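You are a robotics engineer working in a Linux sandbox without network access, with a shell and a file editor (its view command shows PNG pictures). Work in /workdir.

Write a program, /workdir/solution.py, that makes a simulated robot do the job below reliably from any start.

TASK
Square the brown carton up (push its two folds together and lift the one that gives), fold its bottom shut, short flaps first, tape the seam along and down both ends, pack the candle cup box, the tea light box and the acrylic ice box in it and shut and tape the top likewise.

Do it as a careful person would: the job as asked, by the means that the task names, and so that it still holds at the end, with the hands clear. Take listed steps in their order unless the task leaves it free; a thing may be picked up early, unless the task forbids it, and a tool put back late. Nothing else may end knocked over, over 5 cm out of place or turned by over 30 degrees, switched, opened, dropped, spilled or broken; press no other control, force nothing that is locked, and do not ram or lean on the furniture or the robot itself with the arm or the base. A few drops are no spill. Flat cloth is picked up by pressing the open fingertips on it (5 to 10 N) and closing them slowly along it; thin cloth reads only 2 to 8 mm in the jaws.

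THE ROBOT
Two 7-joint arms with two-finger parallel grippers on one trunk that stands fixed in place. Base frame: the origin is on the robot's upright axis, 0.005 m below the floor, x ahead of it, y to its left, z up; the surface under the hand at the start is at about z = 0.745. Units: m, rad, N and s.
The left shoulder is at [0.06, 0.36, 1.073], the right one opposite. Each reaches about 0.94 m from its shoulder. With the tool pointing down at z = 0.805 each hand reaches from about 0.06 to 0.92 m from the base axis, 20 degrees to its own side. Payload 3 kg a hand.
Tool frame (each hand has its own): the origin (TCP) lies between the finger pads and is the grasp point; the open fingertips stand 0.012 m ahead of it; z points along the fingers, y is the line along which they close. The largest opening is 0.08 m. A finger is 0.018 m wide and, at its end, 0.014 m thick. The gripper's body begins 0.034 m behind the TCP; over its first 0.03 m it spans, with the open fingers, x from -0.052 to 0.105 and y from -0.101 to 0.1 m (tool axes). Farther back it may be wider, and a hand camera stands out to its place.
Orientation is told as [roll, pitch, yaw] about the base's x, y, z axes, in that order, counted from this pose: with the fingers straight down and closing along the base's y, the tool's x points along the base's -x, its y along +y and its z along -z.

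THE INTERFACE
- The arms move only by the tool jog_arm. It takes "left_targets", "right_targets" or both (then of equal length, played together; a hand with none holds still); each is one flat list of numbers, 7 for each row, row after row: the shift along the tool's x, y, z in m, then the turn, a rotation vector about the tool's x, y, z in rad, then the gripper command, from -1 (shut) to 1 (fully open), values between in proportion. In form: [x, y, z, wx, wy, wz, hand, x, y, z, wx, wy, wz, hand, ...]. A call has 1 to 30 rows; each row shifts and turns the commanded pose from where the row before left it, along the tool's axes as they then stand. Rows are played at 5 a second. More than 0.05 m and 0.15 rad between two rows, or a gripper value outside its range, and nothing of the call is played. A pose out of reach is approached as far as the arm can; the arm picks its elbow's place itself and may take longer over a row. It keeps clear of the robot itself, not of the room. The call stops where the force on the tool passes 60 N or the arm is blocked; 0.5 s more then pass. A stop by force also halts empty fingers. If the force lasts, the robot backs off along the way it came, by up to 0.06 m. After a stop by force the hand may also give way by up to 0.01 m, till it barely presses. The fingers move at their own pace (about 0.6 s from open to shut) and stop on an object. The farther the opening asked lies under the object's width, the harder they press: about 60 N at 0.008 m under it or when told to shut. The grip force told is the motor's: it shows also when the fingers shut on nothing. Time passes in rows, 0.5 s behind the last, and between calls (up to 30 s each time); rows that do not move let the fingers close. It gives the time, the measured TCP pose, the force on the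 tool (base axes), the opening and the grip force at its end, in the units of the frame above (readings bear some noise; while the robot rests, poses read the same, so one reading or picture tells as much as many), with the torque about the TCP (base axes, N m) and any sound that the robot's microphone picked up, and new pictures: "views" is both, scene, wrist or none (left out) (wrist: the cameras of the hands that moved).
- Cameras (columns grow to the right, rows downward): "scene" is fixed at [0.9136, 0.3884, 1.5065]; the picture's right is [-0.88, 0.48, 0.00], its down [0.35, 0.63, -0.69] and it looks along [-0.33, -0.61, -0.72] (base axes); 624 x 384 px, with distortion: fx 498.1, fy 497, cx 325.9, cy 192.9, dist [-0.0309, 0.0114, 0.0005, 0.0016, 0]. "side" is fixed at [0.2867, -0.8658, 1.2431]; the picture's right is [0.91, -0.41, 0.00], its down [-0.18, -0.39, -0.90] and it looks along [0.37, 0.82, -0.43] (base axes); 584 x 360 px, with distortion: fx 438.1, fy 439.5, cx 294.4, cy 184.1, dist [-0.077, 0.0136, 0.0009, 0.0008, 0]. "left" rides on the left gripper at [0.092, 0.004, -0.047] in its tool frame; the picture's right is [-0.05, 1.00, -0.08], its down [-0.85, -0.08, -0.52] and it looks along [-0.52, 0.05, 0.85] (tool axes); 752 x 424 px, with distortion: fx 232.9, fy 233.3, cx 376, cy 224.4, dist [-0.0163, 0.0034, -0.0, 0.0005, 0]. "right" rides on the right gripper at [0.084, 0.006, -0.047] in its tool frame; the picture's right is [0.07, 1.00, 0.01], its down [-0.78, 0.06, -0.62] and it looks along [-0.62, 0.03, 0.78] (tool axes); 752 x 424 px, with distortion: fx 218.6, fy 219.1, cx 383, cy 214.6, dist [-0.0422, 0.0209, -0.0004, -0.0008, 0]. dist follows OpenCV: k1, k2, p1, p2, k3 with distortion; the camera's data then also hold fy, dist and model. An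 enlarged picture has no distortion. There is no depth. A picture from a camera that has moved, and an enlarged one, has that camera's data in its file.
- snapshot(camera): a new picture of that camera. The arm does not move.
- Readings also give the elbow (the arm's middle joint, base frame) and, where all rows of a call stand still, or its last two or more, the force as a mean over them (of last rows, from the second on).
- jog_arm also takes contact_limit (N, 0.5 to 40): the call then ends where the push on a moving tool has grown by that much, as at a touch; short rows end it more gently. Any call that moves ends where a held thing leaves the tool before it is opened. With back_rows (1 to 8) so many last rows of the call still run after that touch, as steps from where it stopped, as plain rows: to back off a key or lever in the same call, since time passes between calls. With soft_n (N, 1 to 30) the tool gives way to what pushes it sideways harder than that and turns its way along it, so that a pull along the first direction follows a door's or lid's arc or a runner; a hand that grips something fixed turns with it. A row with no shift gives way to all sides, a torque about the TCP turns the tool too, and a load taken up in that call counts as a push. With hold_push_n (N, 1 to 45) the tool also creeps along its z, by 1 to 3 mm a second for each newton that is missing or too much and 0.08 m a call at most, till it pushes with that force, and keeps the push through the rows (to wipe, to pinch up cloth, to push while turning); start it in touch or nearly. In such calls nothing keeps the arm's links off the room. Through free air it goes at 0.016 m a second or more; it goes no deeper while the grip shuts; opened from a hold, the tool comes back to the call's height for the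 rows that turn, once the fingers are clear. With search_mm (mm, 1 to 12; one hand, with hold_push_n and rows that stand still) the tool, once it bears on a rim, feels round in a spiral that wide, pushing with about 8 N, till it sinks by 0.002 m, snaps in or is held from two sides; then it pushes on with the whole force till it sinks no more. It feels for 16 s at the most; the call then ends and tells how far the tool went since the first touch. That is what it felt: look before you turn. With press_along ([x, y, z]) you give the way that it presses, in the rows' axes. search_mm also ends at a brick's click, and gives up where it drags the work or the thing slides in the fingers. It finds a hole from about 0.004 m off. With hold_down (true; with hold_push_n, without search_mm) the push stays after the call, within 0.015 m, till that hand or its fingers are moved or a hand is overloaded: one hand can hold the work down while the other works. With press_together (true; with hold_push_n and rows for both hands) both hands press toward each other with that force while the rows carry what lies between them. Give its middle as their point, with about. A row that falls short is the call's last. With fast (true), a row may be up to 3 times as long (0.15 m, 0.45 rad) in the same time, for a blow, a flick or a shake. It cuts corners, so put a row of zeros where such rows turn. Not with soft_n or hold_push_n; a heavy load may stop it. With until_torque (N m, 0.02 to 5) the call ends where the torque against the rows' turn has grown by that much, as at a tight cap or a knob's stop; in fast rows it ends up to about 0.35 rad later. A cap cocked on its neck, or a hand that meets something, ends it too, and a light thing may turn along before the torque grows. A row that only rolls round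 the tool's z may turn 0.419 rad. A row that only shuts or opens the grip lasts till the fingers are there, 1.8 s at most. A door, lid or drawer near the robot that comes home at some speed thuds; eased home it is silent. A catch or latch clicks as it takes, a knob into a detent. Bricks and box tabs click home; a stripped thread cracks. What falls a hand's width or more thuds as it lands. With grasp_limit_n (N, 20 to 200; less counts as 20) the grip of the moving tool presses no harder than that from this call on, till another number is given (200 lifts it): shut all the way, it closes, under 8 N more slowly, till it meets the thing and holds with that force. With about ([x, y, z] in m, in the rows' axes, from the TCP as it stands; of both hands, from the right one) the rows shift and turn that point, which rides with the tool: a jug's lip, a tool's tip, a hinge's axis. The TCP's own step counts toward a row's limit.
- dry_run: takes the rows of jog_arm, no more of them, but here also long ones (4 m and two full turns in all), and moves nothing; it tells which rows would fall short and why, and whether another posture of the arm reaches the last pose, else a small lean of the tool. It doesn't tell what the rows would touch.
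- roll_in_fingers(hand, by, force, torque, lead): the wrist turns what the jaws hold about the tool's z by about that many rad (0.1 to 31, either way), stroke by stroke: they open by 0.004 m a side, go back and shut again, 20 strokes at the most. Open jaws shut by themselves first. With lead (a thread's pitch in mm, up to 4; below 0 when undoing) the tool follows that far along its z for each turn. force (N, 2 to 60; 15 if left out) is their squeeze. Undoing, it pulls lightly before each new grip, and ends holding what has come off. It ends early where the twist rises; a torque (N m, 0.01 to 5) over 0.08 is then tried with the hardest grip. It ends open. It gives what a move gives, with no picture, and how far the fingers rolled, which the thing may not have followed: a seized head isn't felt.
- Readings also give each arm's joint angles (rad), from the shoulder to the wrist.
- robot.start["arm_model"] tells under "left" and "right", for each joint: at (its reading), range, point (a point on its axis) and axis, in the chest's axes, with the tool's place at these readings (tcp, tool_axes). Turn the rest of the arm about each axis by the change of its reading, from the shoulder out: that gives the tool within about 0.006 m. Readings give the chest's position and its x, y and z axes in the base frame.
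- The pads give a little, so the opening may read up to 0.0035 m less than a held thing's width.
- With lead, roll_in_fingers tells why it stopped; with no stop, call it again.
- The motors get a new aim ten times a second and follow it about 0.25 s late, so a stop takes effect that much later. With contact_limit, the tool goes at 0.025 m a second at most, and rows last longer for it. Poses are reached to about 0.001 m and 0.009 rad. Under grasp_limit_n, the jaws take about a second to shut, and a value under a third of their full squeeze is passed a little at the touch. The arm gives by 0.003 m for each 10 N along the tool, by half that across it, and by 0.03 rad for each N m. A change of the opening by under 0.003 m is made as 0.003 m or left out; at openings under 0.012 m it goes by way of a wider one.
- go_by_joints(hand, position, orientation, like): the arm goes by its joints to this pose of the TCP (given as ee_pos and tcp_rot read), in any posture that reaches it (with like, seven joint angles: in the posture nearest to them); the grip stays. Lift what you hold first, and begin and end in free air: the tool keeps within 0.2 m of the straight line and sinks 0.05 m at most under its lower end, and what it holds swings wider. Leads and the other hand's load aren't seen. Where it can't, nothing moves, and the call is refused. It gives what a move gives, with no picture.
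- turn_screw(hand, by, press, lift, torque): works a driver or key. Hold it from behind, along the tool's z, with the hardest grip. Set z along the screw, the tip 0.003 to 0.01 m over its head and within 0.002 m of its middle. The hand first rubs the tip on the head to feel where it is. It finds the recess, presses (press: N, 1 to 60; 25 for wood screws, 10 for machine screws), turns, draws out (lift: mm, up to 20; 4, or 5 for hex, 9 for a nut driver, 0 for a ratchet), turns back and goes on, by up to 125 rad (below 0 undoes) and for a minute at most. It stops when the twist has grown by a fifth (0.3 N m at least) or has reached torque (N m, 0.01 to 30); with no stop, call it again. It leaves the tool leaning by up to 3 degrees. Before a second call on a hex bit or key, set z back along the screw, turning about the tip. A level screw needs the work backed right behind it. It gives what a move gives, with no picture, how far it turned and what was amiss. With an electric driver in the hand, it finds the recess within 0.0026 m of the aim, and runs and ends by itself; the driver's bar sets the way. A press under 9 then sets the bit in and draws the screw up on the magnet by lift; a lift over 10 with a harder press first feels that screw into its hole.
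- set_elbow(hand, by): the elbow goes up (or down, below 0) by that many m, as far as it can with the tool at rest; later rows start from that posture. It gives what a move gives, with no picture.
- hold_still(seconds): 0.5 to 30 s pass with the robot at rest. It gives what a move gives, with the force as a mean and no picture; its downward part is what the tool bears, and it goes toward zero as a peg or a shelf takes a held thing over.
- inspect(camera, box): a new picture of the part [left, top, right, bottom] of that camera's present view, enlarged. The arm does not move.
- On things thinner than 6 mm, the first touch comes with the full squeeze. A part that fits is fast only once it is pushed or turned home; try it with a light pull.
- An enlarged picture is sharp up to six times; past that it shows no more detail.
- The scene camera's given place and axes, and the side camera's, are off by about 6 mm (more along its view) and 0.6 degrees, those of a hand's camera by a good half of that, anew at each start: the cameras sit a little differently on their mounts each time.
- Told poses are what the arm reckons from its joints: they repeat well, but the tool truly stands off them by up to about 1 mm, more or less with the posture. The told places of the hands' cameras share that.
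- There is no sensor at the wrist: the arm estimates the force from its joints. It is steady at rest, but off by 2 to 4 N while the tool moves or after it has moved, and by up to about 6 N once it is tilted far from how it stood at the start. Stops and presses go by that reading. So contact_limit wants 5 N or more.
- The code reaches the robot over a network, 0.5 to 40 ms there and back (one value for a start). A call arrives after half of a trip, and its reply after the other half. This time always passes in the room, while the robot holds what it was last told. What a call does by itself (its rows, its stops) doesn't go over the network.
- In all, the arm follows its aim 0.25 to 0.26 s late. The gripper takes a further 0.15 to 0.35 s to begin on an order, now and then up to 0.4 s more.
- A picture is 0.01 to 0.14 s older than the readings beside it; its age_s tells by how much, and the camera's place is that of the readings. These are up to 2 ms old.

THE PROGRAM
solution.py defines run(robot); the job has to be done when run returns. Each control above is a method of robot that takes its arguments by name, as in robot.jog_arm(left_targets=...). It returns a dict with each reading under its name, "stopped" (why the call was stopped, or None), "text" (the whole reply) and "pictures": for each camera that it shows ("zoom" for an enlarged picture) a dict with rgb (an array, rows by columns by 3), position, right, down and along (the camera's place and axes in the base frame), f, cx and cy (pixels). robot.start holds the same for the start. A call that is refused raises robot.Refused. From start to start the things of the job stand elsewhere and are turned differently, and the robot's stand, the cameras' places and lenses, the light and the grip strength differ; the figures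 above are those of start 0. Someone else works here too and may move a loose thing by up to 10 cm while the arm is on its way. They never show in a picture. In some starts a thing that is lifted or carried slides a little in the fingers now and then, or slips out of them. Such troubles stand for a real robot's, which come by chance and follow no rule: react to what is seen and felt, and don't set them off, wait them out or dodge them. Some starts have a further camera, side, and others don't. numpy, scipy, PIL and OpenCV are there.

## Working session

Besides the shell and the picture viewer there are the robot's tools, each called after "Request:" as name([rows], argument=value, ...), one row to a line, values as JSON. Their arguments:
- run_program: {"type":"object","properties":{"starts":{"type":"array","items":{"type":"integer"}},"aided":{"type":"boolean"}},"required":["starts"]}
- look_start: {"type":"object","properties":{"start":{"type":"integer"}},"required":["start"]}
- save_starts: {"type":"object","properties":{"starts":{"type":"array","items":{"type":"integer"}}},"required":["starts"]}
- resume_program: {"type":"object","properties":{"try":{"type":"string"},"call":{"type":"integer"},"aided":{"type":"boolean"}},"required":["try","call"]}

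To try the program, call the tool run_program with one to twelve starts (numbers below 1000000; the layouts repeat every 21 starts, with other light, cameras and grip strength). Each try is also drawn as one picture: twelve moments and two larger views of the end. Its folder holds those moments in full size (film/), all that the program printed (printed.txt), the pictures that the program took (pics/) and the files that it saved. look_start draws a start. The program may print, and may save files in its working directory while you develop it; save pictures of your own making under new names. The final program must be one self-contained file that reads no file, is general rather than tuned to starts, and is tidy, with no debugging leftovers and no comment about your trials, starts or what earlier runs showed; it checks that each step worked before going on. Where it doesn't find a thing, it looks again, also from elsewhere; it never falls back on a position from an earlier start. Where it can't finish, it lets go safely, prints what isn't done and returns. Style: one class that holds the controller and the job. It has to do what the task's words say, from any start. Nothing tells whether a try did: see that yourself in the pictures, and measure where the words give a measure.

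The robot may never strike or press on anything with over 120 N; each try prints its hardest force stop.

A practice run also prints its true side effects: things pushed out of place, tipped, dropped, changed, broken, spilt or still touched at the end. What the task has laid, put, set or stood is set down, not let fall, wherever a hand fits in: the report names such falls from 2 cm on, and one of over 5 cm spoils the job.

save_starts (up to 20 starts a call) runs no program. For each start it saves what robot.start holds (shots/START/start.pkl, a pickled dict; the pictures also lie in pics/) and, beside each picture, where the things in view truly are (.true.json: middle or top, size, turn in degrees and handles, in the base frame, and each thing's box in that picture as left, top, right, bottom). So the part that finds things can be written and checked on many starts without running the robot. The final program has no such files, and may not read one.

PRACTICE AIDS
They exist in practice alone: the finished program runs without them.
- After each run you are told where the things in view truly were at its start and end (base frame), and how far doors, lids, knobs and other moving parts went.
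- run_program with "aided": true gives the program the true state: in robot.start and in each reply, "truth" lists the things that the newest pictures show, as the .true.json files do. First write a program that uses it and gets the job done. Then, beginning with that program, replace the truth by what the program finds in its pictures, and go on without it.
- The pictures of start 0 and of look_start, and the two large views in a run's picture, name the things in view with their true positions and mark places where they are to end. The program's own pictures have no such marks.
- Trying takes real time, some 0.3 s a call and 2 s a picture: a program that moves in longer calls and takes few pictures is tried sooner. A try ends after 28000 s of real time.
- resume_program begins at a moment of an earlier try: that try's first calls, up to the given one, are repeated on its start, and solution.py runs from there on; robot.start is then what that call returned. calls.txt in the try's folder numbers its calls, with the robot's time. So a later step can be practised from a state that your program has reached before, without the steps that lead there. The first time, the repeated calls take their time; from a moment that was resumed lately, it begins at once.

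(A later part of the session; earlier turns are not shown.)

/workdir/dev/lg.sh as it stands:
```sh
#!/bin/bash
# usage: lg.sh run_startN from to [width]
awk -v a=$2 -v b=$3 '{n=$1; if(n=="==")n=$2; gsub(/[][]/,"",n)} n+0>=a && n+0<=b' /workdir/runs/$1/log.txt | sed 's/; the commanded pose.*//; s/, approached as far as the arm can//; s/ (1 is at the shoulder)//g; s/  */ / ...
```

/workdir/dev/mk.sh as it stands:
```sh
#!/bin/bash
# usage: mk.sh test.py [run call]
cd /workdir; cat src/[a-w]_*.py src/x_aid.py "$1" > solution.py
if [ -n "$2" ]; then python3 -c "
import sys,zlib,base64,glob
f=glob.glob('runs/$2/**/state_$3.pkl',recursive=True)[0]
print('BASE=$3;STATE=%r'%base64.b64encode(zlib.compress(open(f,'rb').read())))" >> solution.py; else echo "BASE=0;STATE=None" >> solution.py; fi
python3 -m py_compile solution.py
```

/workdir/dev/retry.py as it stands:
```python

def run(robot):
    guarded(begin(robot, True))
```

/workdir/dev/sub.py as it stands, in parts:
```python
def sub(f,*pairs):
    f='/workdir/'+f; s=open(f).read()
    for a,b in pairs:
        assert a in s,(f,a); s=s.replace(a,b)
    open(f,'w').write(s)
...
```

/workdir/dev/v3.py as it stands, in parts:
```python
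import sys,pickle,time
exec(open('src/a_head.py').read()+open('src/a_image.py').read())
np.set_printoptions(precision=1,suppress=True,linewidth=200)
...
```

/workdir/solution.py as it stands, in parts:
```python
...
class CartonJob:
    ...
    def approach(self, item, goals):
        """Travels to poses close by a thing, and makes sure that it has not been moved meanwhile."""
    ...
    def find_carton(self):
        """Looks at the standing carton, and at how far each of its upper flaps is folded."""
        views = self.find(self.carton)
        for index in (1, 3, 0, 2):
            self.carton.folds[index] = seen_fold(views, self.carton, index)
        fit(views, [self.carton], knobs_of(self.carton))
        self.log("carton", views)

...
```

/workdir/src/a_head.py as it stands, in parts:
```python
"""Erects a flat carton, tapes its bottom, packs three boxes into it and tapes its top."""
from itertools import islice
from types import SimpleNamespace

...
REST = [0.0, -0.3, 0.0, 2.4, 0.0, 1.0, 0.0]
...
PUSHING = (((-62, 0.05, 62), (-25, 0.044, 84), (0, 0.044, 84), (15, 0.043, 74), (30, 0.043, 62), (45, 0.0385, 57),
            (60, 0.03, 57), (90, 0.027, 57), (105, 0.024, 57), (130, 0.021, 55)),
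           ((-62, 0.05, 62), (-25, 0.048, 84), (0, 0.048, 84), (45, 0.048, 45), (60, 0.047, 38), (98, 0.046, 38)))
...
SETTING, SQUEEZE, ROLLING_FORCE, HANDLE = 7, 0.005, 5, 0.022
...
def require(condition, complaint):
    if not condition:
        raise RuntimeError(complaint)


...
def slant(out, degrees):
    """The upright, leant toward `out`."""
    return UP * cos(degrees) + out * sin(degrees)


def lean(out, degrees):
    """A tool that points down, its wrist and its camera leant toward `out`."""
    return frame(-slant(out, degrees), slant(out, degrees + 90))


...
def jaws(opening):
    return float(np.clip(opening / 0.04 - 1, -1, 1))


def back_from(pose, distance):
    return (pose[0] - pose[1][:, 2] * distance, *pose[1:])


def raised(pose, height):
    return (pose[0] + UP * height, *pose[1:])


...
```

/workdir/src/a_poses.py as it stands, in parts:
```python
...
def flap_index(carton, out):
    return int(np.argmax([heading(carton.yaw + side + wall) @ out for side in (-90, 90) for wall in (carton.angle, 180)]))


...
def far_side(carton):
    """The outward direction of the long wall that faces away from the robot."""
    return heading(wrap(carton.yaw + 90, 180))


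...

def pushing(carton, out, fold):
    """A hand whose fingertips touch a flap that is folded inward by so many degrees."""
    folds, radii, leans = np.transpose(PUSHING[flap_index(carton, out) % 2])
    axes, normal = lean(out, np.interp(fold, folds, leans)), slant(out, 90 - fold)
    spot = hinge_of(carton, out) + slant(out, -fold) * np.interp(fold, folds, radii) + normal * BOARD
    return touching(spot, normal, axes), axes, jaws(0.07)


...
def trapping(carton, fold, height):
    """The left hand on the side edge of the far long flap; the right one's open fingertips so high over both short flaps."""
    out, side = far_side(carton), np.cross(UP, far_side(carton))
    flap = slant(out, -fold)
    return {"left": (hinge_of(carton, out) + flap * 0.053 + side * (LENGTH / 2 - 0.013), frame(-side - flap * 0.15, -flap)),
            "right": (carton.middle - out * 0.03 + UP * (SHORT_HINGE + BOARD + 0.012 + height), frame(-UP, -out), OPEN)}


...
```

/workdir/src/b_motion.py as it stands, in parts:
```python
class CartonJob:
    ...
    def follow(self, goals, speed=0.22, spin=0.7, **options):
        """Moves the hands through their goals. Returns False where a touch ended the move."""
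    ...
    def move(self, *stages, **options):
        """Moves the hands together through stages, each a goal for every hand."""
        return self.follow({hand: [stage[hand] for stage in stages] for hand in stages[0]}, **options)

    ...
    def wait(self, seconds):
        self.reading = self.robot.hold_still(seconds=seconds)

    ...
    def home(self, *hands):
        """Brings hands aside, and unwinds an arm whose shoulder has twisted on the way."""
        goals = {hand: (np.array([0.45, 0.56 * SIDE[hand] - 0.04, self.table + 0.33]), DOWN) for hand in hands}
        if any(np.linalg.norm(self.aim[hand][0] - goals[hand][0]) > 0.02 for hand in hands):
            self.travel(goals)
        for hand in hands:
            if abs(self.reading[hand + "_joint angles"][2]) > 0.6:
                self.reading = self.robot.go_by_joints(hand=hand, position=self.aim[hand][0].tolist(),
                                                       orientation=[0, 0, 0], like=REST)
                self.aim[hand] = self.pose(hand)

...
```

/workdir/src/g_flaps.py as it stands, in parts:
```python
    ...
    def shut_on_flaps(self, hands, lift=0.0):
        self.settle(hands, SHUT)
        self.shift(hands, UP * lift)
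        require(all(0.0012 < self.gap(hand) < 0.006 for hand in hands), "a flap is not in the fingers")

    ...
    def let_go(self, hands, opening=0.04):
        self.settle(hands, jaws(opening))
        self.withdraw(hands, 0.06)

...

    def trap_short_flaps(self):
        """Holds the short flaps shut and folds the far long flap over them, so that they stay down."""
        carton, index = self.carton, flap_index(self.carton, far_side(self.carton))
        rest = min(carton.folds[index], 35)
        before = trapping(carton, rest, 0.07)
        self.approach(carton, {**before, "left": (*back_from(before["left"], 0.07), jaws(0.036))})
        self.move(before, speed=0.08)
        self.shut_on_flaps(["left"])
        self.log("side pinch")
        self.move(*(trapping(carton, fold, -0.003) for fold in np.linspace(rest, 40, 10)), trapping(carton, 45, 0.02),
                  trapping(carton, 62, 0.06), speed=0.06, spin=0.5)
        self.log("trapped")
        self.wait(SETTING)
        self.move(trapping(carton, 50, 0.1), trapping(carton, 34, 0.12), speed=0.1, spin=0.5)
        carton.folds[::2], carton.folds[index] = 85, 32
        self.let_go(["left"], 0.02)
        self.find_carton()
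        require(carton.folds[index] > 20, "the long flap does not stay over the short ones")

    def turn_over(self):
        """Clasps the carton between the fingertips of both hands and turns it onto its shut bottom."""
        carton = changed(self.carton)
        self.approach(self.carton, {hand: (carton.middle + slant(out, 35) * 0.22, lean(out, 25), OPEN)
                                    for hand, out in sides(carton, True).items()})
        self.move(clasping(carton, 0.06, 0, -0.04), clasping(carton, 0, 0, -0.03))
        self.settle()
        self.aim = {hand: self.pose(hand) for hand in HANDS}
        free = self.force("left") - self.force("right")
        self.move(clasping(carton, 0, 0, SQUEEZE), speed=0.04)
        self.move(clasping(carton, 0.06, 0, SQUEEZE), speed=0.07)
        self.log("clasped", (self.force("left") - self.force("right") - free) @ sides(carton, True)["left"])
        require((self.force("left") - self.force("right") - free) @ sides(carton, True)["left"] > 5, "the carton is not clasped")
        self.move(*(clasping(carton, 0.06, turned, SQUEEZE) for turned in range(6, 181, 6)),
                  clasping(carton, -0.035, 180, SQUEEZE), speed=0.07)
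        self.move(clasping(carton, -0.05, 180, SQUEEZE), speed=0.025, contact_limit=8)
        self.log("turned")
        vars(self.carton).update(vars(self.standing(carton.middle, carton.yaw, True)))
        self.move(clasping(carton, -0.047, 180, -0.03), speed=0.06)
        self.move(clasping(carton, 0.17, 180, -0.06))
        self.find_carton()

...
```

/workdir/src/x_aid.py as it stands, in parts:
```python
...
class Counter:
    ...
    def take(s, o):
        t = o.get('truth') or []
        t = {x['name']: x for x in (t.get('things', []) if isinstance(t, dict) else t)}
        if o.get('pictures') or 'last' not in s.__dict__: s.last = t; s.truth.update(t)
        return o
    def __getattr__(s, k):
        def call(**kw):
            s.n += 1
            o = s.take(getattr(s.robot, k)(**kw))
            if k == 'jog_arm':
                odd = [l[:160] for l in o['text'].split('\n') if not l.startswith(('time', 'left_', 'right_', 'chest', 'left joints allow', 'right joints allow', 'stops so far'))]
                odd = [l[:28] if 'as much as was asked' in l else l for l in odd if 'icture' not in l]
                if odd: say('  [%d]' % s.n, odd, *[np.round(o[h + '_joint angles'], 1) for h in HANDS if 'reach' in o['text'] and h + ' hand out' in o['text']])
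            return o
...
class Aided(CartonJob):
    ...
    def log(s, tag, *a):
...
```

```bash
cd /workdir && grep -n "" runs/072_start13/calls.txt | sed -n 338,352p | cut -c1-200; cat src/d_plan.py
```

```text
338:338 872.5 s jog_arm
339:339 873.7 s jog_arm
340:340 892.8 s jog_arm
341:341 892.8 s snapshot
342:342 892.8 s snapshot
343:343 894.0 s jog_arm
344:344 894.9 s jog_arm
345:345 898.0 s jog_arm
346:346 903.5 s go_by_joints
347:347 906.7 s jog_arm
348:348 907.8 s jog_arm
349:349 927.0 s jog_arm
350:350 929.7 s jog_arm
351:351 930.8 s jog_arm
352:352 935.7 s jog_arm
    # ------------------------------------------------------------------ planning

    def on_table(self, points):
        """How far each point lies inside the table's edges."""
        return np.min([1 + 0 * points @ X] + [offset - points @ normal for normal, offset in self.table_edges], axis=0)

    def standing(self, place, yaw, shut, folds=0.0):
        """The squared carton as it would stand on its flaps' tips or on its shut bottom."""
        middle = np.r_[place[:2], self.table + (TO_SHUT_FACE if shut else TO_FLAP_TIPS)]
        return thing("carton", middle, yaw, lying=False, angle=90.0, folds=np.full(4, folds), lower_fold=90 * shut)

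    def work_at(self, yaw, long, closings=(False, True)):
        """The hands' outermost stages round a carton at the origin, and the room that this work takes up.
        Of the closing work, only that is counted for which the carton stands as `closings` tells."""
        stages, items = [], []
        for shut in (False, True):
            carton = self.standing(np.zeros(2), yaw, shut, -55.0 * shut)
            stages += [{"left": on_flap(*flap, 12)} for flap in swivelling(carton, carton.middle, -90)[::3]]
            items += [changed(carton, yaw=yaw + by) for by in (0, 30, 60)]
            if shut:
                stages += [bending(held_flaps(carton, long), *stage) for stage in ((107, 0.08), (55, 0))]
            elif long:
                stages += [clasping(carton, *stage) for stage in ((0, 0, -0.03), (0.06, 60, 0), (0.06, 120, 0), (-0.048, 180, -0.03))]
            if shut in closings:
                guns = [rolling(carton, *place) for place in TAPE_CORNERS if long]
                stages += [under_flaps(carton, long, 0.05), {hand: pushing(carton, out, -25) for hand, out in sides(carton, long).items()}]
                stages += [trapping(carton, fold, 0) for fold in (carton.folds[1], 60) if not long]
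                stages += [{"right": (gun.middle, gun.frame @ DOWN)} for gun in guns]
                items += guns
        return stages, taken_up(stages, items)

    def plan_work(self):
        """Chooses where the carton is to stand, and its yaws for work on the long and on the short flaps."""
        places, options = level_grid(X * 0.56, 10, 0.016).reshape(-1, 3), {True: [], False: []}
        for long, yaw in ((True, 0), (True, 5), (True, 10), (False, -100), (False, -90), (False, -80)):
            stages, points = self.work_at(yaw, long)
            leaflet, gun = (clearance(points + places[:, None], blocks_of([item])) for item in (self.leaflet, self.gun))
            cost = risk(reach_to_spare(stages, places), leaflet, self.on_table(places) - 0.11) + 0.1 * risk(gun.clip(0))
            options[long].append((cost + 0.004 * abs(wrap(yaw, 90)) + 0.5 * length(places - X * 0.56), yaw))
        best = sum(np.min([*map(first, choices)], axis=0) for choices in options.values()).argmin()
        yaws = {long: min(choices, key=lambda choice: choice[0][best])[1] for long, choices in options.items()}
        early, whole = (np.concatenate([self.work_at(yaw, long, closings)[1] for long, yaw in yaws.items()]) + places[best]
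                        for closings in ([False], [False, True]))
        self.work = SimpleNamespace(place=places[best], yaws=yaws, till_packed=early, till_done=whole)
        self.log("work")

    def plan_opening(self):
        """Chooses where the flat carton is to be opened. Returns it there, and the room that squaring it up takes."""
        flat, fixed, options = self.carton, blocks_of([self.leaflet, self.gun]), []
        shifts = level_grid(self.work.place - flat.middle * [1, 1, 0], 10, 0.02).reshape(-1, 3)
        for by in range(-100, 101, 10):
            turned = changed(flat, yaw=flat.yaw + by)
            stages, ways = [opening(turned, *stage) for stage in OPENING[::3]], raising(changed(turned, angle=35), 0.02)
            points = taken_up(stages + [dict(ways)], [turned])
            ends = flat.middle + heading(turned.yaw) * [[-0.095], [0.2]] + shifts[:, None]
            cost = risk(reach_to_spare(stages, shifts) - 0.01, most_room(ways, shifts, fixed) - 0.01,
                        clearance(points + shifts[:, None], fixed),
                        self.on_table(flat.middle + shifts) - 0.08, self.on_table(ends).min(axis=1) - 0.03)
            options += [(effort, changed(turned, middle=flat.middle + shift), points + shift)
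                        for effort, shift in zip(cost + 0.7 * length(shifts) + 0.001 * abs(by), shifts) if effort < 3]
        least = min(clearance(outline(flat), fixed), 0.01) - 0.003
        standing = [self.standing(self.work.place, yaw, True) for yaw in range(0, 180, 15)]
        for _, goal, points in sorted(options, key=first):
            if clearance(taken_up([], between(flat, goal)), fixed) > least:
                return goal, np.concatenate([points, taken_up([], between(flat, goal) + standing)])
        raise RuntimeError("there is no room to open the carton")

    def others(self, item):
        return [other for other in (self.leaflet, self.gun, self.carton, *self.boxes) if other and other.name != item.name]

    def free_grips(self, item, pitches=PITCHES):
        return [way for way in grips(item, pitches) if room(*way, blocks_of(self.others(item))) > 0.002]

    def shifts_on_table(self, item, cells, cell):
        """The shifts that leave a thing safely on the table, and its outline after each."""
        shifts = level_grid(0 * X, cells, cell).reshape(-1, 3)
        rims = outline(item) + shifts[:, None]
        safe = self.on_table(rims).min(axis=1) > (-0.03 if item is self.gun else 0.005)
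        safe &= length((item.middle + shifts)[:, :2]) < 1.05
        return shifts[safe], rims[safe]

    def within_grasp(self, item, others):
        """The thing at the nearest place that it can slide to among the others, and where it is good to grip."""
        (shifts, rims), solid = self.shifts_on_table(item, 30, 0.01), blocks_of(others)
        least = min(clearance(outline(item), solid), 0.006) - 0.002
        cost = risk(most_room(grips(item, PITCHES), shifts, solid) - 0.003) + 0.5 * length(shifts)
        cost += np.any([clearance(rims - shifts[:, None] * share, solid) < least for share in np.arange(0, 1, 0.1)], axis=0)
        require(cost.min(initial=1) < 1, "the %s cannot be got at" % item.name)
        return changed(item, middle=item.middle + shifts[cost.argmin()])

    def free_spot(self, item, busy, pitches):
        """The thing at a place that it can be lifted to and gripped at again. That is clear of the busy points or,
        failing this, near the middle, where the other hand can take it on."""
        others, options = self.others(item), []
        solid, loose = blocks_of(others), blocks_of([other for other in others if other.name in (*BOXES, "tape gun")])
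        splayed = blocks_of([self.standing(self.work.place, self.work.yaws[False], True, -55.0)])
        for by in range(-90, 91, 30):
            turned = changed(item, yaw=item.yaw + by)
            if item.name in BOXES:
                turned.middle = np.r_[item.middle[:2], self.table + item.size[2] / 2]
            shifts, rims = self.shifts_on_table(turned, 40, 0.015)
            cost = risk(clearance(rims, solid) - 0.005, clearance(rims, loose) - 0.03, self.on_table(rims).min(axis=1) + 0.01)
            shifts, cost = shifts[cost < 1], cost[cost < 1]
            ways = [(hand, carried(pose, item, turned)) for hand, pose in self.free_grips(item)]
            cost += risk(np.minimum(most_room(ways, shifts, solid), most_room(grips(turned, pitches), shifts, solid)) - 0.003)
            now, later = (clearance(points[points[:, 2] < self.table + 0.08] - shifts[:, None], blocks_of([turned]))
                          for points in (busy, self.work.till_packed))
            moved_again = np.minimum(later, most_room(grips(turned, [0]), shifts, splayed)) < 0.015
            effort = np.where(now > 0.012, risk(now - 0.012) + 0.5 * length(shifts) + 0.5 * moved_again,
                              3 + 5 * length(item.middle + shifts - self.work.place)) + cost + 0.0003 * abs(by)
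            options += [(value, changed(turned, middle=item.middle + shift)) for value, shift in zip(effort[cost < 1], shifts[cost < 1])]
        require(options, "there is no room for the " + item.name)
        return min(options, key=first)[1]
```

```bash
cd /workdir && cat dev/sub.py && cat > tmp/e.py <<'EOF'
import sys; sys.path.insert(0,'dev')
from sub import *
sub('src/x_aid.py', """            s.n += 1
            o = s.take(getattr(s.robot, k)(**kw))
""", """            o = s.take(getattr(s.robot, k)(**kw))
            s.n += 1
""")
sub('src/a_head.py', "from itertools import islice\n", "from contextlib import suppress\nfrom itertools import islice\n")
sub('src/b_motion.py', """                self.reading = self.robot.go_by_joints(hand=hand, position=self.aim[hand][0].tolist(),
                                                       orientation=[0, 0, 0], like=REST)
""", """                with suppress(self.robot.Refused):
                    self.reading = self.robot.go_by_joints(hand=hand, position=self.aim[hand][0].tolist(),
                                                           orientation=[0, 0, 0], like=REST)
""")
sub('src/a_poses.py', '''def pushing(carton, out, fold):
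    """A hand whose fingertips touch a flap that is folded inward by so many degrees."""
    folds, radii, leans = np.transpose(PUSHING[flap_index(carton, out) % 2])
    axes, normal = lean(out, np.interp(fold, folds, leans)), slant(out, 90 - fold)
''', '''def pushing(carton, out, fold, axes=None):
    """A hand whose fingertips touch a flap that is folded inward by so many degrees."""
    folds, radii, leans = np.transpose(PUSHING[flap_index(carton, out) % 2])
    axes, normal = lean(out, np.interp(fold, folds, leans)) if axes is None else axes, slant(out, 90 - fold)
''')
s=open('src/g_flaps.py').read()
a=s.index('    def trap_short_flaps'); b=s.index('    def turn_over')
s=s[:a]+'''    def trap_short_flaps(self):
        """The right hand holds the short flaps shut while the left one rolls the far long flap over them. Then the
        right one presses that flap home, so that it keeps them down."""
        carton, out = self.carton, far_side(self.carton)
        index = flap_index(carton, out)
        rest = min(carton.folds[index], 45)
        before = trapping(carton, rest, 0.07)
        self.approach(carton, {**before, "left": (*back_from(before["left"], 0.07), jaws(0.036))})
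        self.move(before, speed=0.08)
        self.shut_on_flaps(["left"])
        self.log("side pinch")
        self.move(*(trapping(carton, fold, -0.003) for fold in np.linspace(rest, 40, 10)), trapping(carton, 45, 0.02),
                  trapping(carton, 58, 0.06), speed=0.06, spin=0.5)
        pressing = [pushing(carton, out, fold, lean(-out, -20)) for fold in (40, 58, 70, 84, 97)]
        self.follow({"right": [raised(pressing[1], 0.025), pressing[1]]}, speed=0.06)
        self.log("trapped")
        self.let_go(["left"], 0.014)
        self.log("handed over")
        self.follow({"right": pressing[2:]}, speed=0.04)
        self.log("pressed")
        self.wait(SETTING)
        self.follow({"right": pressing[::-1]}, speed=0.04)
        carton.folds[::2], carton.folds[index] = 85, 50
        self.find_carton()
        require(carton.folds[index] > 30, "the long flap does not stay over the short ones")

'''+s[b:]
open('src/g_flaps.py','w').write(s)
EOF
python3 tmp/e.py; ls runs/072_start13/state_*; dev/mk.sh dev/retry.py 072_start13 402; sed -i 's/^BASE=402/BASE=401/' solution.py; sed -n 399,404p runs/072_start13/calls.txt
```

```text
def sub(f,*pairs):
    f='/workdir/'+f; s=open(f).read()
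    for a,b in pairs:
        assert a in s,(f,a); s=s.replace(a,b)
    open(f,'w').write(s)
def cut(f,a,b,new):
    f='/workdir/'+f; s=open(f).read(); i=s.index(a); k=s.index(b,i) if b else len(s)
    open(f,'w').write(s[:i]+new+s[k:])
runs/072_start13/state_161.pkl
runs/072_start13/state_173.pkl
runs/072_start13/state_184.pkl
runs/072_start13/state_204.pkl
runs/072_start13/state_265.pkl
runs/072_start13/state_282.pkl
runs/072_start13/state_293.pkl
runs/072_start13/state_305.pkl
runs/072_start13/state_316.pkl
runs/072_start13/state_339.pkl
runs/072_start13/state_370.pkl
runs/072_start13/state_391.pkl
runs/072_start13/state_402.pkl
399 1061.8 s jog_arm
400 1065.9 s jog_arm
401 1067.0 s jog_arm
402 1086.4 s jog_arm
403 1087.5 s jog_arm
404 1089.9 s jog_armTraceback (most recent call last):
  File "/workdir/tmp/e.py", line 3, in <module>
    sub('src/x_aid.py', """            s.n += 1
    ~~~^^^^^^^^^^^^^^^^^^^^^^^^^^^^^^^^^^^^^^^^
                o = s.take(getattr(s.robot, k)(**kw))
                ^^^^^^^^^^^^^^^^^^^^^^^^^^^^^^^^^^^^^
    """, """            o = s.take(getattr(s.robot, k)(**kw))
    ^^^^^^^^^^^^^^^^^^^^^^^^^^^^^^^^^^^^^^^^^^^^^^^^^^^^^^^^^
                s.n += 1
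                ^^^^^^^^
    """)
    ^^^^
  File "/workdir/dev/sub.py", line 3, in sub
    for a,b in pairs:
        ^^^
ValueError: too many values to unpack (expected 2)
```

```bash
cd /workdir && sed -i 's/^    for a,b in pairs:/    if isinstance(pairs[0],str): pairs=[pairs]\n    for a,b in pairs:/' dev/sub.py && python3 tmp/e.py && dev/mk.sh dev/retry.py && OMP_NUM_THREADS=1 python3 dev/smoke.py 2>&1 | tail -3; dev/mk.sh dev/retry.py 072_start13 402; sed -i 's/^BASE=402/BASE=401/' solution.py
```

```text
The carton is packed, shut and taped.
456 calls
```

Request:
resume_program(try="072_start13", call=401, aided=true)

```text
start 13: the program ran to its end; ended at 1387 s after 132 calls; force stops 0; side effects: none; picture: runs/073_start13/film.png
truly, at the start (base frame, m): brown carton middle [0.564, -0.093, 0.742], turned -14.0 degrees; candle cup box middle [0.702, 0.075, 0.762], turned 83.0 degrees; brown carton inside top [0.553, -0.136, 0.812], turned -14.0 degrees; tea light box middle [0.631, 0.121, 0.76], turned -104.0 degrees; acrylic ice box middle [0.488, 0.17, 0.761], turned 55.0 degrees; red tape gun middle [0.541, -0.353, 0.77], turned 57.0 degrees; brown carton left bottom flap middle [0.517, -0.165, 0.749], turned to 0.0 degrees (shut 90.0, open 0.0); brown carton front bottom flap middle [0.543, -0.175, 0.742], turned to 0.0 degrees (shut 90.0, open 0.0); brown carton back bottom flap middle [0.674, -0.209, 0.751], turned to 0.0 degrees (shut 90.0, open 0.0); brown carton left wall middle [0.537, -0.086, 0.749], turned to 2.0 degrees (shut 90.0, open 0.0); brown carton back wall middle [0.695, -0.126, 0.751], turned to 178.0 degrees (shut 90.0, open 0.0); brown carton front top flap middle [0.585, -0.01, 0.742], turned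 to 0.0 degrees (shut 90.0, open 0.0); brown carton left top flap middle [0.557, -0.007, 0.749], turned to 0.0 degrees (shut 90.0, open 0.0); brown carton back top flap middle [0.716, -0.044, 0.751], turned to 0.0 degrees (shut 90.0, open 0.0)
truly, at the end (base frame, m): brown carton middle [0.612, -0.087, 0.793], turned -179.0 degrees; brown carton inside top [0.611, -0.018, 0.748], turned -179.0 degrees; red tape gun middle [0.542, -0.35, 0.77], turned 57.0 degrees
truly, parts that move: brown carton left bottom flap turns from 90 (shut) to 0 (open) degrees: 0 at the start, 0 to 90 on the way, 89.7 at the end; brown carton front bottom flap turns from 90 (shut) to 0 (open) degrees: 0 at the start, -0.8 to 90.3 on the way, 90 at the end; brown carton back bottom flap turns from 90 (shut) to 0 (open) degrees: 0 at the start, -3 to 90.3 on the way, 90 at the end; brown carton left wall turns from 90 (shut) to 0 (open) degrees: 2 at the start, 2 to 90.8 on the way, 89 at the end; brown carton back wall turns from 90 (shut) to 0 (open) degrees: 178 at the start, 89.2 to 178 on the way, 91 at the end; brown carton front top flap turns from 90 (shut) to 0 (open) degrees: 0 at the start, -53.5 to 90 on the way, 90 at the end; brown carton left top flap turns from 90 (shut) to 0 (open) degrees: 0 at the start, -53.9 to 92.6 on the way, 89.6 at the end; brown carton back top flap turns from 90 (shut) to 0 (open) degrees: 0 at the start, -50.1 to 90 on the way, 89.8 at the end
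The carton is packed, shut and taped.
```

```bash
cd /workdir && dev/lg.sh 073_start13 401 450 190; dev/lg.sh 073_start13 500 540 190; cat src/h_tape.py src/e_handle.py
```

```text
403 approach: carton off [-0. -1. 1.] yaw -0.3 ang 91.0 | there off [-2. 3. 1.] yaw -0.6 ang 91.5 | gain 0.01 support 0.40
408 side pinch: L[ 0.7 -4.4 1.5] R[-0.2 0. -0.2] | th 89.1 bb=90 fb=90 lb=90 rb=90 bt=-50 ft=-47 lt=49 rt=51 mid [ 0.607 -0.019 0.794] yaw -89.3
413 trapped: L[-1.2 -4.1 1.8] R[-0.2 0.7 1.2] | th 89.1 bb=90 fb=90 lb=90 rb=90 bt=-50 ft=57 lt=88 rt=87 mid [ 0.607 -0.019 0.793] yaw -89.8
417 handed over: L[ 0.1 -5.3 1.1] R[1. 0.7 3.9] | th 89.1 bb=90 fb=90 lb=90 rb=90 bt=-50 ft=54 lt=88 rt=86 mid [ 0.606 -0.019 0.793] yaw -89.4
420 pressed: L[ 0.1 -4.9 1.4] R[-3.2 1.4 6.7] | th 89.1 bb=90 fb=90 lb=90 rb=90 bt=-50 ft=90 lt=90 rt=90 mid [ 0.606 -0.019 0.793] yaw -89.4
424 found: carton off [-0. -0. 1.] yaw 0.2 ang 91.2 support 0.52
424 carton: off [-0. -0. 1.] yaw 0.2 ang 91.2 folds [ 85. -51. 85. 42.] || th 89.1 bt=-50 ft=42 lt=87 rt=85 mid [ 0.606 -0.019 0.793] yaw -89.4
== 424 step 21 trap_short_flaps t=1109
428 approach: carton off [-0. -0. 1.] yaw 0.2 ang 91.2 | there off [-0. -1. 1.] yaw 0.1 ang 90.7 | gain 0.00 support 0.50
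438 found: carton off [-2. -0. 1.] yaw 0.1 ang 90.4 support 0.58
438 carton: off [-2. 0. 1.] yaw 0.4 ang 90.1 folds [ 85. -34. 85. 40.] || th 89.1 bt=-37 ft=40 lt=86 rt=84 mid [ 0.609 -0.019 0.793] yaw -179.8
== 438 step 22 swivel t=1156
440 approach: carton off [-2. 1. 1.] yaw 0.4 ang 90.1 | there off [-0. 1. 1.] yaw 0.4 ang 90.5 | gain 0.01 support 0.62
444 pushed: L[-2.2 1.2 5.9] R[-4.6 -1.9 8.5] | th 89.1 bb=90 fb=90 bt=90 ft=90 lt=90 rt=90 mid [ 0.609 -0.018 0.793] yaw -179.3
449 found: carton off [-1. 0. 1.] yaw 0.2 ang 90.8 support 0.59
449 carton: off [-1. 0. 1.] yaw 0.2 ang 90.8 folds [85. 47. 85. 46.] || th 89.0 bb=90 bt=45 ft=46 lt=87 rt=87 mid [ 0.609 -0.018 0.793] yaw -179.2
== 449 step 23 fold_flaps t=1200
500 roll: [ -0.13 0.15 -10. ] [-0.1292 0.1482] R[ 0.1 -0.6 -3.3] L[-0.8 -1.1 2.8]
504 load: tape gun off [-1. 1. 0.] yaw -0.2 pitch 0.3 shift [-0. -0. 0.2] support 0.51 gap 0.0219 23 N
508 lowered: [-0.0001 0.0001 -0.0014] L[ 0.2 -3. 5. ] R[-0.3 0. -1. ] | 
513 found: carton off [-2. 0. 1.] yaw -0.0 ang 91.7 support 0.43
513 carton: off [-1. -0. 1.] yaw 0.3 ang 91.5 folds [90. 90. 90. 90.] || th 89.0 bb=90 bt=90 ft=90 lt=90 rt=90 mid [ 0.61 -0.018 0.793] yaw -179.2
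== 513 step 24 tape t=1344
516 found: tape gun off [-0. -1. -1.] yaw -0.4 support 0.84
518 approach: tape gun off [-0. -1. -1.] yaw -0.4 | there off [-1. 1. -1.] yaw -0.6 | gain 0.00 support 0.67
525 load: tape gun off [-1. -1. -3.] yaw -0.0 pitch 0.9 shift [2.9 0. 2.9] support 0.43 gap 0.0219 23 N
529 lowered: [-0. -0.0004 -0.0015] L[ 1.1 -2.4 2.7] R[ 0.8 0.9 -4.2] | th 89.0 bb=90 bt=90 ft=90 lt=90 rt=90 mid [ 0.61 -0.018 0.793] yaw -179.1
== 532 step 25 put_gun_back t=1383
== 533 step 26 home t=1387
    # ------------------------------------------------------------------ tape

    def hold_down(self, along, axes, opening, depth):
        """Presses the left fingertips on the long flaps, so that they lie shut."""
        pose = touching(self.carton.middle + seam(self.carton) * along + UP * TO_SHUT_FACE, UP, axes), axes, jaws(opening)
        self.travel({"left": raised(pose, 0.07)})
        self.move({"left": raised(pose, 0.005)}, speed=0.05)
        self.move({"left": raised(pose, -depth)}, speed=0.02)
        self.holding_down = True
        self.log("holding")

    def roll(self, *places, speed=0.04):
        """Brings the gun's roller through places: along the seam, over the carton's middle, and the gun's slope."""
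        way = []
        for place in places:
            count = int(abs(place[2] - self.roller[2]) / 5) + 1
            way += [self.holding(rolling(self.carton, *step)) for step in np.linspace(self.roller, place, count + 1)[1:]]
            self.roller = np.array(place)
        self.follow({"right": way + way[-1:] * 2}, speed=speed, spin=0.45)
        self.log("roll")

    def roller_place(self):
        position, axes = self.pose("right")
        offset = position + axes @ (self.load.offset + self.load.axes @ ROLLER) - self.carton.middle
        return np.array([offset @ seam(self.carton), offset[2]])

    def give(self, normal, slope):
        """How far the roller yields to 1 N from a surface whose normal is given in the section."""
        lever = np.cross(rolling(self.carton, 0, 0, slope).frame @ ROLLER, seam(self.carton) * normal[0] + UP * normal[1])
        return 0.00015 + 0.03 * lever @ lever

    def feel(self, place, normal):
        """Presses the roller on a surface expected at `place`. Returns by how much that stands out farther."""
        direction = seam(self.carton) * normal[0] + UP * normal[1]
        step = np.r_[normal, 0] * self.give(normal, place[2]) * ROLLING_FORCE
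        free = self.force("right") @ direction
        for attempt in range(1, 7):
            self.roll(place - step * attempt, speed=0.02)
            if self.force("right") @ direction - free > 0.6 * ROLLING_FORCE:
                return (self.roller_place() - place[:2]) @ normal
        raise RuntimeError("the roller does not meet the carton")

    def tape_far_end(self):
        self.roll((0.118, 0.007, 10))
        far = 0.1085 + self.feel((0.1085, 0.007, 10), (1, 0))
        pressed = far - ROLLING_FORCE * self.give((1, 0), 10)
        self.roll((pressed, 0.048, 10))
        self.roll((pressed, 0.066, 10), (far - 0.018, 0.069, 10))
        return far

    def tape_seam(self, far):
        """Rolls along the seam, while the left hand changes from its near end to its far one."""
        left = sides(self.carton, True)["left"]
        top = 0.0638 + self.feel((far - 0.02, 0.0638, 10), (0, 1))
        places = [(along, top - 1.2 * ROLLING_FORCE * self.give((0, 1), slope), slope)
                  for along, slope in ((0.06, 10), (-0.005, 10), (-0.025, -5), (-0.045, -18), (-0.065, -32), (-0.085, -45))]
        self.roll(*places[:2])
        self.shift(["left"], UP * 0.06, speed=0.1)
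        self.move({"left": (self.aim["left"][0] + left * 0.2 + UP * 0.03, lean(left, 15), jaws(0.028))})
        self.roll(*places[2:])
        self.hold_down(0.06, lean(left, 15), 0.028, 0.005)

    def tape_near_end(self):
        """Rolls down the near wall and tips the gun till its blade cuts the tape."""
        self.roll((-0.097, 0.061, -52), (-0.117, 0.064, -62), (-0.117, 0.041, -65), speed=0.025)
        pressed = -0.1085 - self.feel((-0.1085, 0.041, -65), (-1, 0)) + ROLLING_FORCE * self.give((-1, 0), -65)
        self.roll((pressed, 0.005, -65))
        for slope in range(-54, -11, 6):
            self.roll((pressed, 0.005, slope))
            if "snap" in self.reading["text"]:
                break
        self.roll((-0.13, 0.01, slope))

    def tape(self):
        """Lays one strip up the far end, along the seam and down the near end."""
        carton = self.carton
        self.make_way("left")
        self.hold_down(-0.07, lean(-seam(carton), 20), 0.074, 0.007)
        self.travel({"right": self.vantage("right", carton.middle, 60)})
        carton.folds[:] = 90
        self.log("held", fit(self.look(), [carton], knobs_of(carton)[:5]))
        self.find(self.gun)
        self.take(self.gun, [self.gun])
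        self.home("right")
        self.look_at_load()
        self.roller = 0.14, 0.007, 10
        aside = np.array([0.6, -0.3, self.table + 0.36]), self.holding(rolling(carton, 0, 0, -70))[1]
        self.follow({"right": [aside, self.holding(rolling(carton, 0.14, 0.12, 10)), self.holding(rolling(carton, *self.roller))]})
        self.settle(["right"])
        self.aim["right"] = self.pose("right")
        self.tape_seam(self.tape_far_end())
        self.tape_near_end()
        self.holding_down = False
        self.shift(["left"], UP * 0.08, speed=0.1)
        self.home("left")
        self.roll((-0.13, 0.15, -10), speed=0.15)
        self.move({"right": aside})
        self.home("right")
        self.set_down(changed(self.gun))
        self.find_carton()
        require(min(carton.folds[1::2]) > 66, "the tape does not hold the flaps")

    # ------------------------------------------------------------------ handling things

    def slide(self, item, goal):
        """Presses fingertips on a thing and draws it over the table to a goal."""
        steps, blocks = between(item, goal), blocks_of(self.others(item))
        hand, pose = min(presses(item), key=lambda way: max(toil(way[0], carried(way[1], item, step), blocks) for step in steps))
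        self.make_way(hand)
        self.approach(item, {hand: raised(pose, 0.07)})
        self.move({hand: raised(pose, 0.006)}, speed=0.08)
        require(not self.move({hand: raised(pose, -0.012)}, speed=0.012, contact_limit=6),
                "the fingers do not meet the " + item.name)
        self.follow({hand: [carried(self.aim[hand], item, step) for step in steps[:1] * 5 + steps]}, speed=0.07, spin=0.4,
                    hold_push_n={"carton": 16, "tape gun": 10}.get(item.name, 7), press_along=(-UP @ pose[1]).tolist())
        self.log("slid")
        self.aim[hand] = self.pose(hand)
        self.shift([hand], UP * 0.04, speed=0.1)
        item.middle, item.yaw = goal.middle, goal.yaw
        self.find(item)

    def take(self, item, goals, pitches=PITCHES):
        """Grips a thing in the way that suits both its place and one of its goals, and lifts it. Returns that goal."""
        blocks = blocks_of(self.others(item))
        _, hand, pose, goal = min([(toil(hand, pose, blocks) + toil(hand, carried(pose, item, goal), blocks), hand, pose, goal)
                                   for hand, pose in grips(item, pitches) for goal in goals], key=first)
        self.make_way(hand)
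        self.approach(item, {hand: raised(pose, 0.09)})
        self.move({hand: raised(pose, 0.04)}, speed=0.1)
        require(self.move({hand: pose}, speed=0.05, contact_limit=8), "the fingers met something beside the " + item.name)
        self.close_on(hand, item)
        position, axes = self.pose(hand)
        offset = axes.T @ (item.middle - position) * [1, 0, 1]
        self.load = SimpleNamespace(hand=hand, item=item, offset=offset, axes=pose[1].T @ axes_of(item))
        self.shift([hand], UP * 0.06, speed=0.08)
        self.check_load()
        return goal

    def close_on(self, hand, item):
        """Grips the gun with full force and a box gently. The soft one is not squeezed by more than it can spring back."""
        self.settle([hand], jaws(item.size[1] - 0.003) if item.name == SOFT else SHUT,
                    grasp_limit_n=200 if item is self.gun else 20)
        self.settle([hand])

    def load_width(self):
        return HANDLE if self.load.item is self.gun else self.load.item.size[1]

    def has_load(self):
        return abs(self.gap(self.load.hand) - self.load_width()) < 0.005 and self.reading[self.load.hand + "_finger_force"] > 3

    def check_load(self):
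        require(self.has_load(), "the %s is not in the fingers" % self.load.item.name)

    def look_at_load(self):
        """Sees how the held thing sits between the fingers."""
        load, views = self.load, self.look([self.load.hand])
        self.check_load()
        position, axes = self.pose(load.hand)
        seen = changed(load.item, middle=position + axes @ load.offset, frame=axes @ load.axes, yaw=0.0)
        knobs = [(seen, "middle", seen.frame[:, axis] * 0.004) for axis in (0, 2)] + [(seen, "pitch", 5.0)]
        support = fit(views, [seen], knobs, span=40)
        self.log("load", seen, support)
        if support > 0.35:
            load.offset, load.axes = axes.T @ (seen.middle - position), axes.T @ axes_of(seen)

    def holding(self, goal):
        """The pose of the hand that brings the held thing to a goal."""
        axes = axes_of(goal) @ self.load.axes.T
        return goal.middle - axes @ self.load.offset, axes

    def set_down(self, goal, over=0.02):
        """Lowers the held thing to a goal, feeling its way from so high over it, and lets it go."""
        hand, item = self.load.hand, self.load.item
        self.travel({hand: raised(self.holding(goal), over + 0.04)})
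        self.look_at_load()
        pose = self.holding(goal)
        self.move({hand: raised(pose, over + 0.03)}, {hand: raised(pose, over)}, speed=0.08)
        self.move({hand: raised(pose, -0.002)}, speed=0.05, contact_limit=7)
        self.log("lowered", self.pose(hand)[0] - pose[0])
        self.check_load()
        require(self.pose(hand)[0][2] - pose[0][2] < 0.008, "the %s does not go down" % item.name)
        self.settle([hand], jaws(self.load_width() + 0.009), grasp_limit_n=200)
        item.middle, item.yaw, self.load = goal.middle, goal.yaw, None
        self.withdraw([hand], 0.035, speed=0.05)
        self.shift([hand], UP * over)

    def clear_away(self, item, busy, pitches=PITCHES):
        """Brings a thing out of the busy points' way and to where it can be gripped."""
        self.find(item)
        for _ in range(5):
            if self.free_grips(item, pitches) and clearance(busy, blocks_of([item])) > 0.008:
                return
            if self.free_grips(item):
                self.set_down(self.take(item, [self.free_spot(item, busy, pitches)]))
            else:
                self.slide(item, self.within_grasp(item, self.others(item)))
        raise RuntimeError("the %s stays in the way" % item.name)

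    def make_room(self, busy):
        """Clears the boxes from the busy points, and from the way by which the tape gun is drawn within reach."""
        busy = np.concatenate([busy, taken_up([], between(self.gun, self.within_grasp(self.gun, [self.leaflet])))])
        items = [item for item in self.boxes if clearance(busy, blocks_of([item])) < 0.012]
        while items:
            items.sort(key=lambda item: not self.free_grips(item))
            self.clear_away(items.pop(0), busy)

    def make_room_to_open(self):
        self.plan_work()
        self.work.flat, busy = self.plan_opening()
        self.make_room(busy)
        if clearance(self.work.place[None] + UP * self.gun.middle[2], blocks_of([self.gun])) < 0.15:
            self.clear_away(self.gun, busy)

    def make_room_to_tape(self):
        self.make_room(self.work.till_packed)
        self.clear_away(self.gun, self.work.till_done)

    def put_gun_back(self):
        gun, home = self.gun, self.gun_home
        self.find(gun)
        if near(gun, home, 0.02, 12):
            return
        if self.free_grips(gun) and self.free_grips(home):
            self.set_down(self.take(gun, [home]))
        else:
            self.slide(gun, home)
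        require(near(gun, home, 0.035, 22), "the tape gun is not in its place")
```

View /workdir/runs/073_start13/film.png

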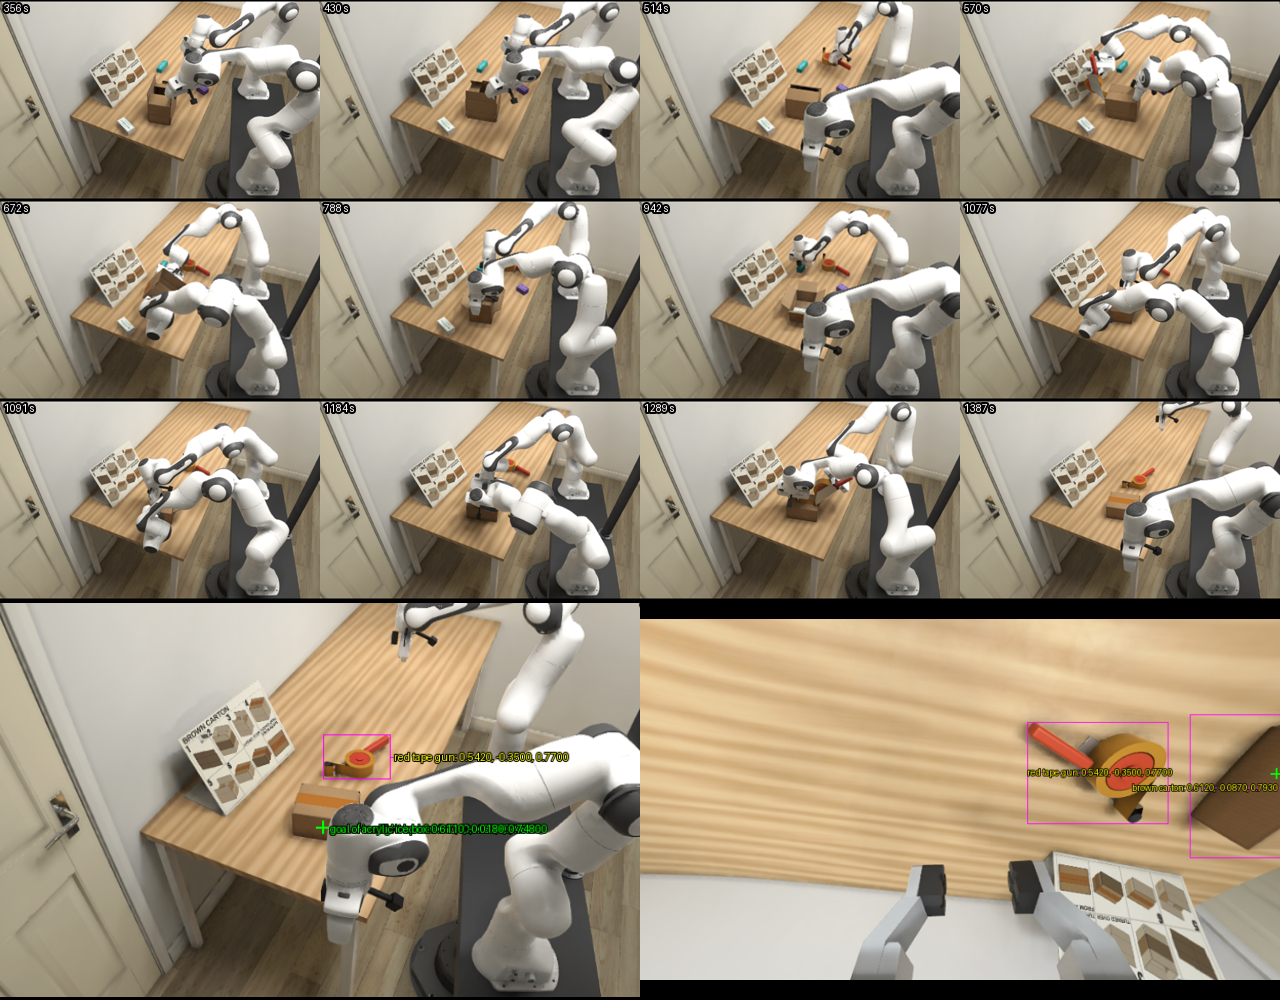

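```bash
cd /workdir && dev/mk.sh dev/retry.py && OMP_NUM_THREADS=1 timeout 570 python3 dev/p1.py 2>&1 | cut -c1-170 | tail -45
```

```text
0 [ 0.56 -0.02] [0, -90]  [] can tea acr | | 19s
1 [ 0.59 -0.03] [0, -90]  [] can tea acr | | acr(slide) 25s
3 [ 0.56 -0.02] [0, -80]  [] acr can(slide) can tea | | tea 21s
2 [ 0.61 -0.02] [0, -90]  [] can tea acr | acr tap(slide) | can tea acr 31s
4 [ 0.58 -0.03] [0, -90]  [] can tea acr | tap(slide) | can 22s
5 [ 0.59 -0.02] [0, -80]  [] can acr | tea tap(slide) | 22s
7 [ 0.62 -0.13] [0, -90]  [] can tea | tap(slide) | tea acr 16s
6 [ 0.56 -0.02] [0, -80]  [] can tea | acr tap(slide) | 24s
8 [0.53 0.  ] [0, -80]  [] can tea | acr tap(slide) | can 21s
9 [ 0.56 -0.14] [10, -90]  [] can tea | acr tap(slide) | 20s
10 [0.51 0.16] [10, -90]  [] can tea acr | tap(slide) | acr(slide) 19s
11 [0.56 0.  ] [0, -90]  [] can tea acr | | 21s
12 [ 0.59 -0.03] [0, -90]  [] tea acr | tap(slide) | 20s
13 [ 0.61 -0.02] [0, -90]  [] can tea acr | tap | tea 30s
14 [0.48 0.06] [10, -90]  [] can tea acr | | can 19s
15 [ 0.59 -0.06] [0, -90]  [] can tea | tap(slide) | acr(slide) 18s
16 [0.61 0.02] [0, -80]  [] can tea acr | | 19s
17 [0.56 0.02] [0, -90]  [] can tea acr | | 18s
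18 [0.46 0.08] [10, -90]  [] can tea acr | | 20s
19 [0.51 0.03] [5, -90]  [] can tea | | tea acr 19s
20 [ 0.58 -0.03] [0, -90]  [] can tea acr | tap(slide) | 22s
```

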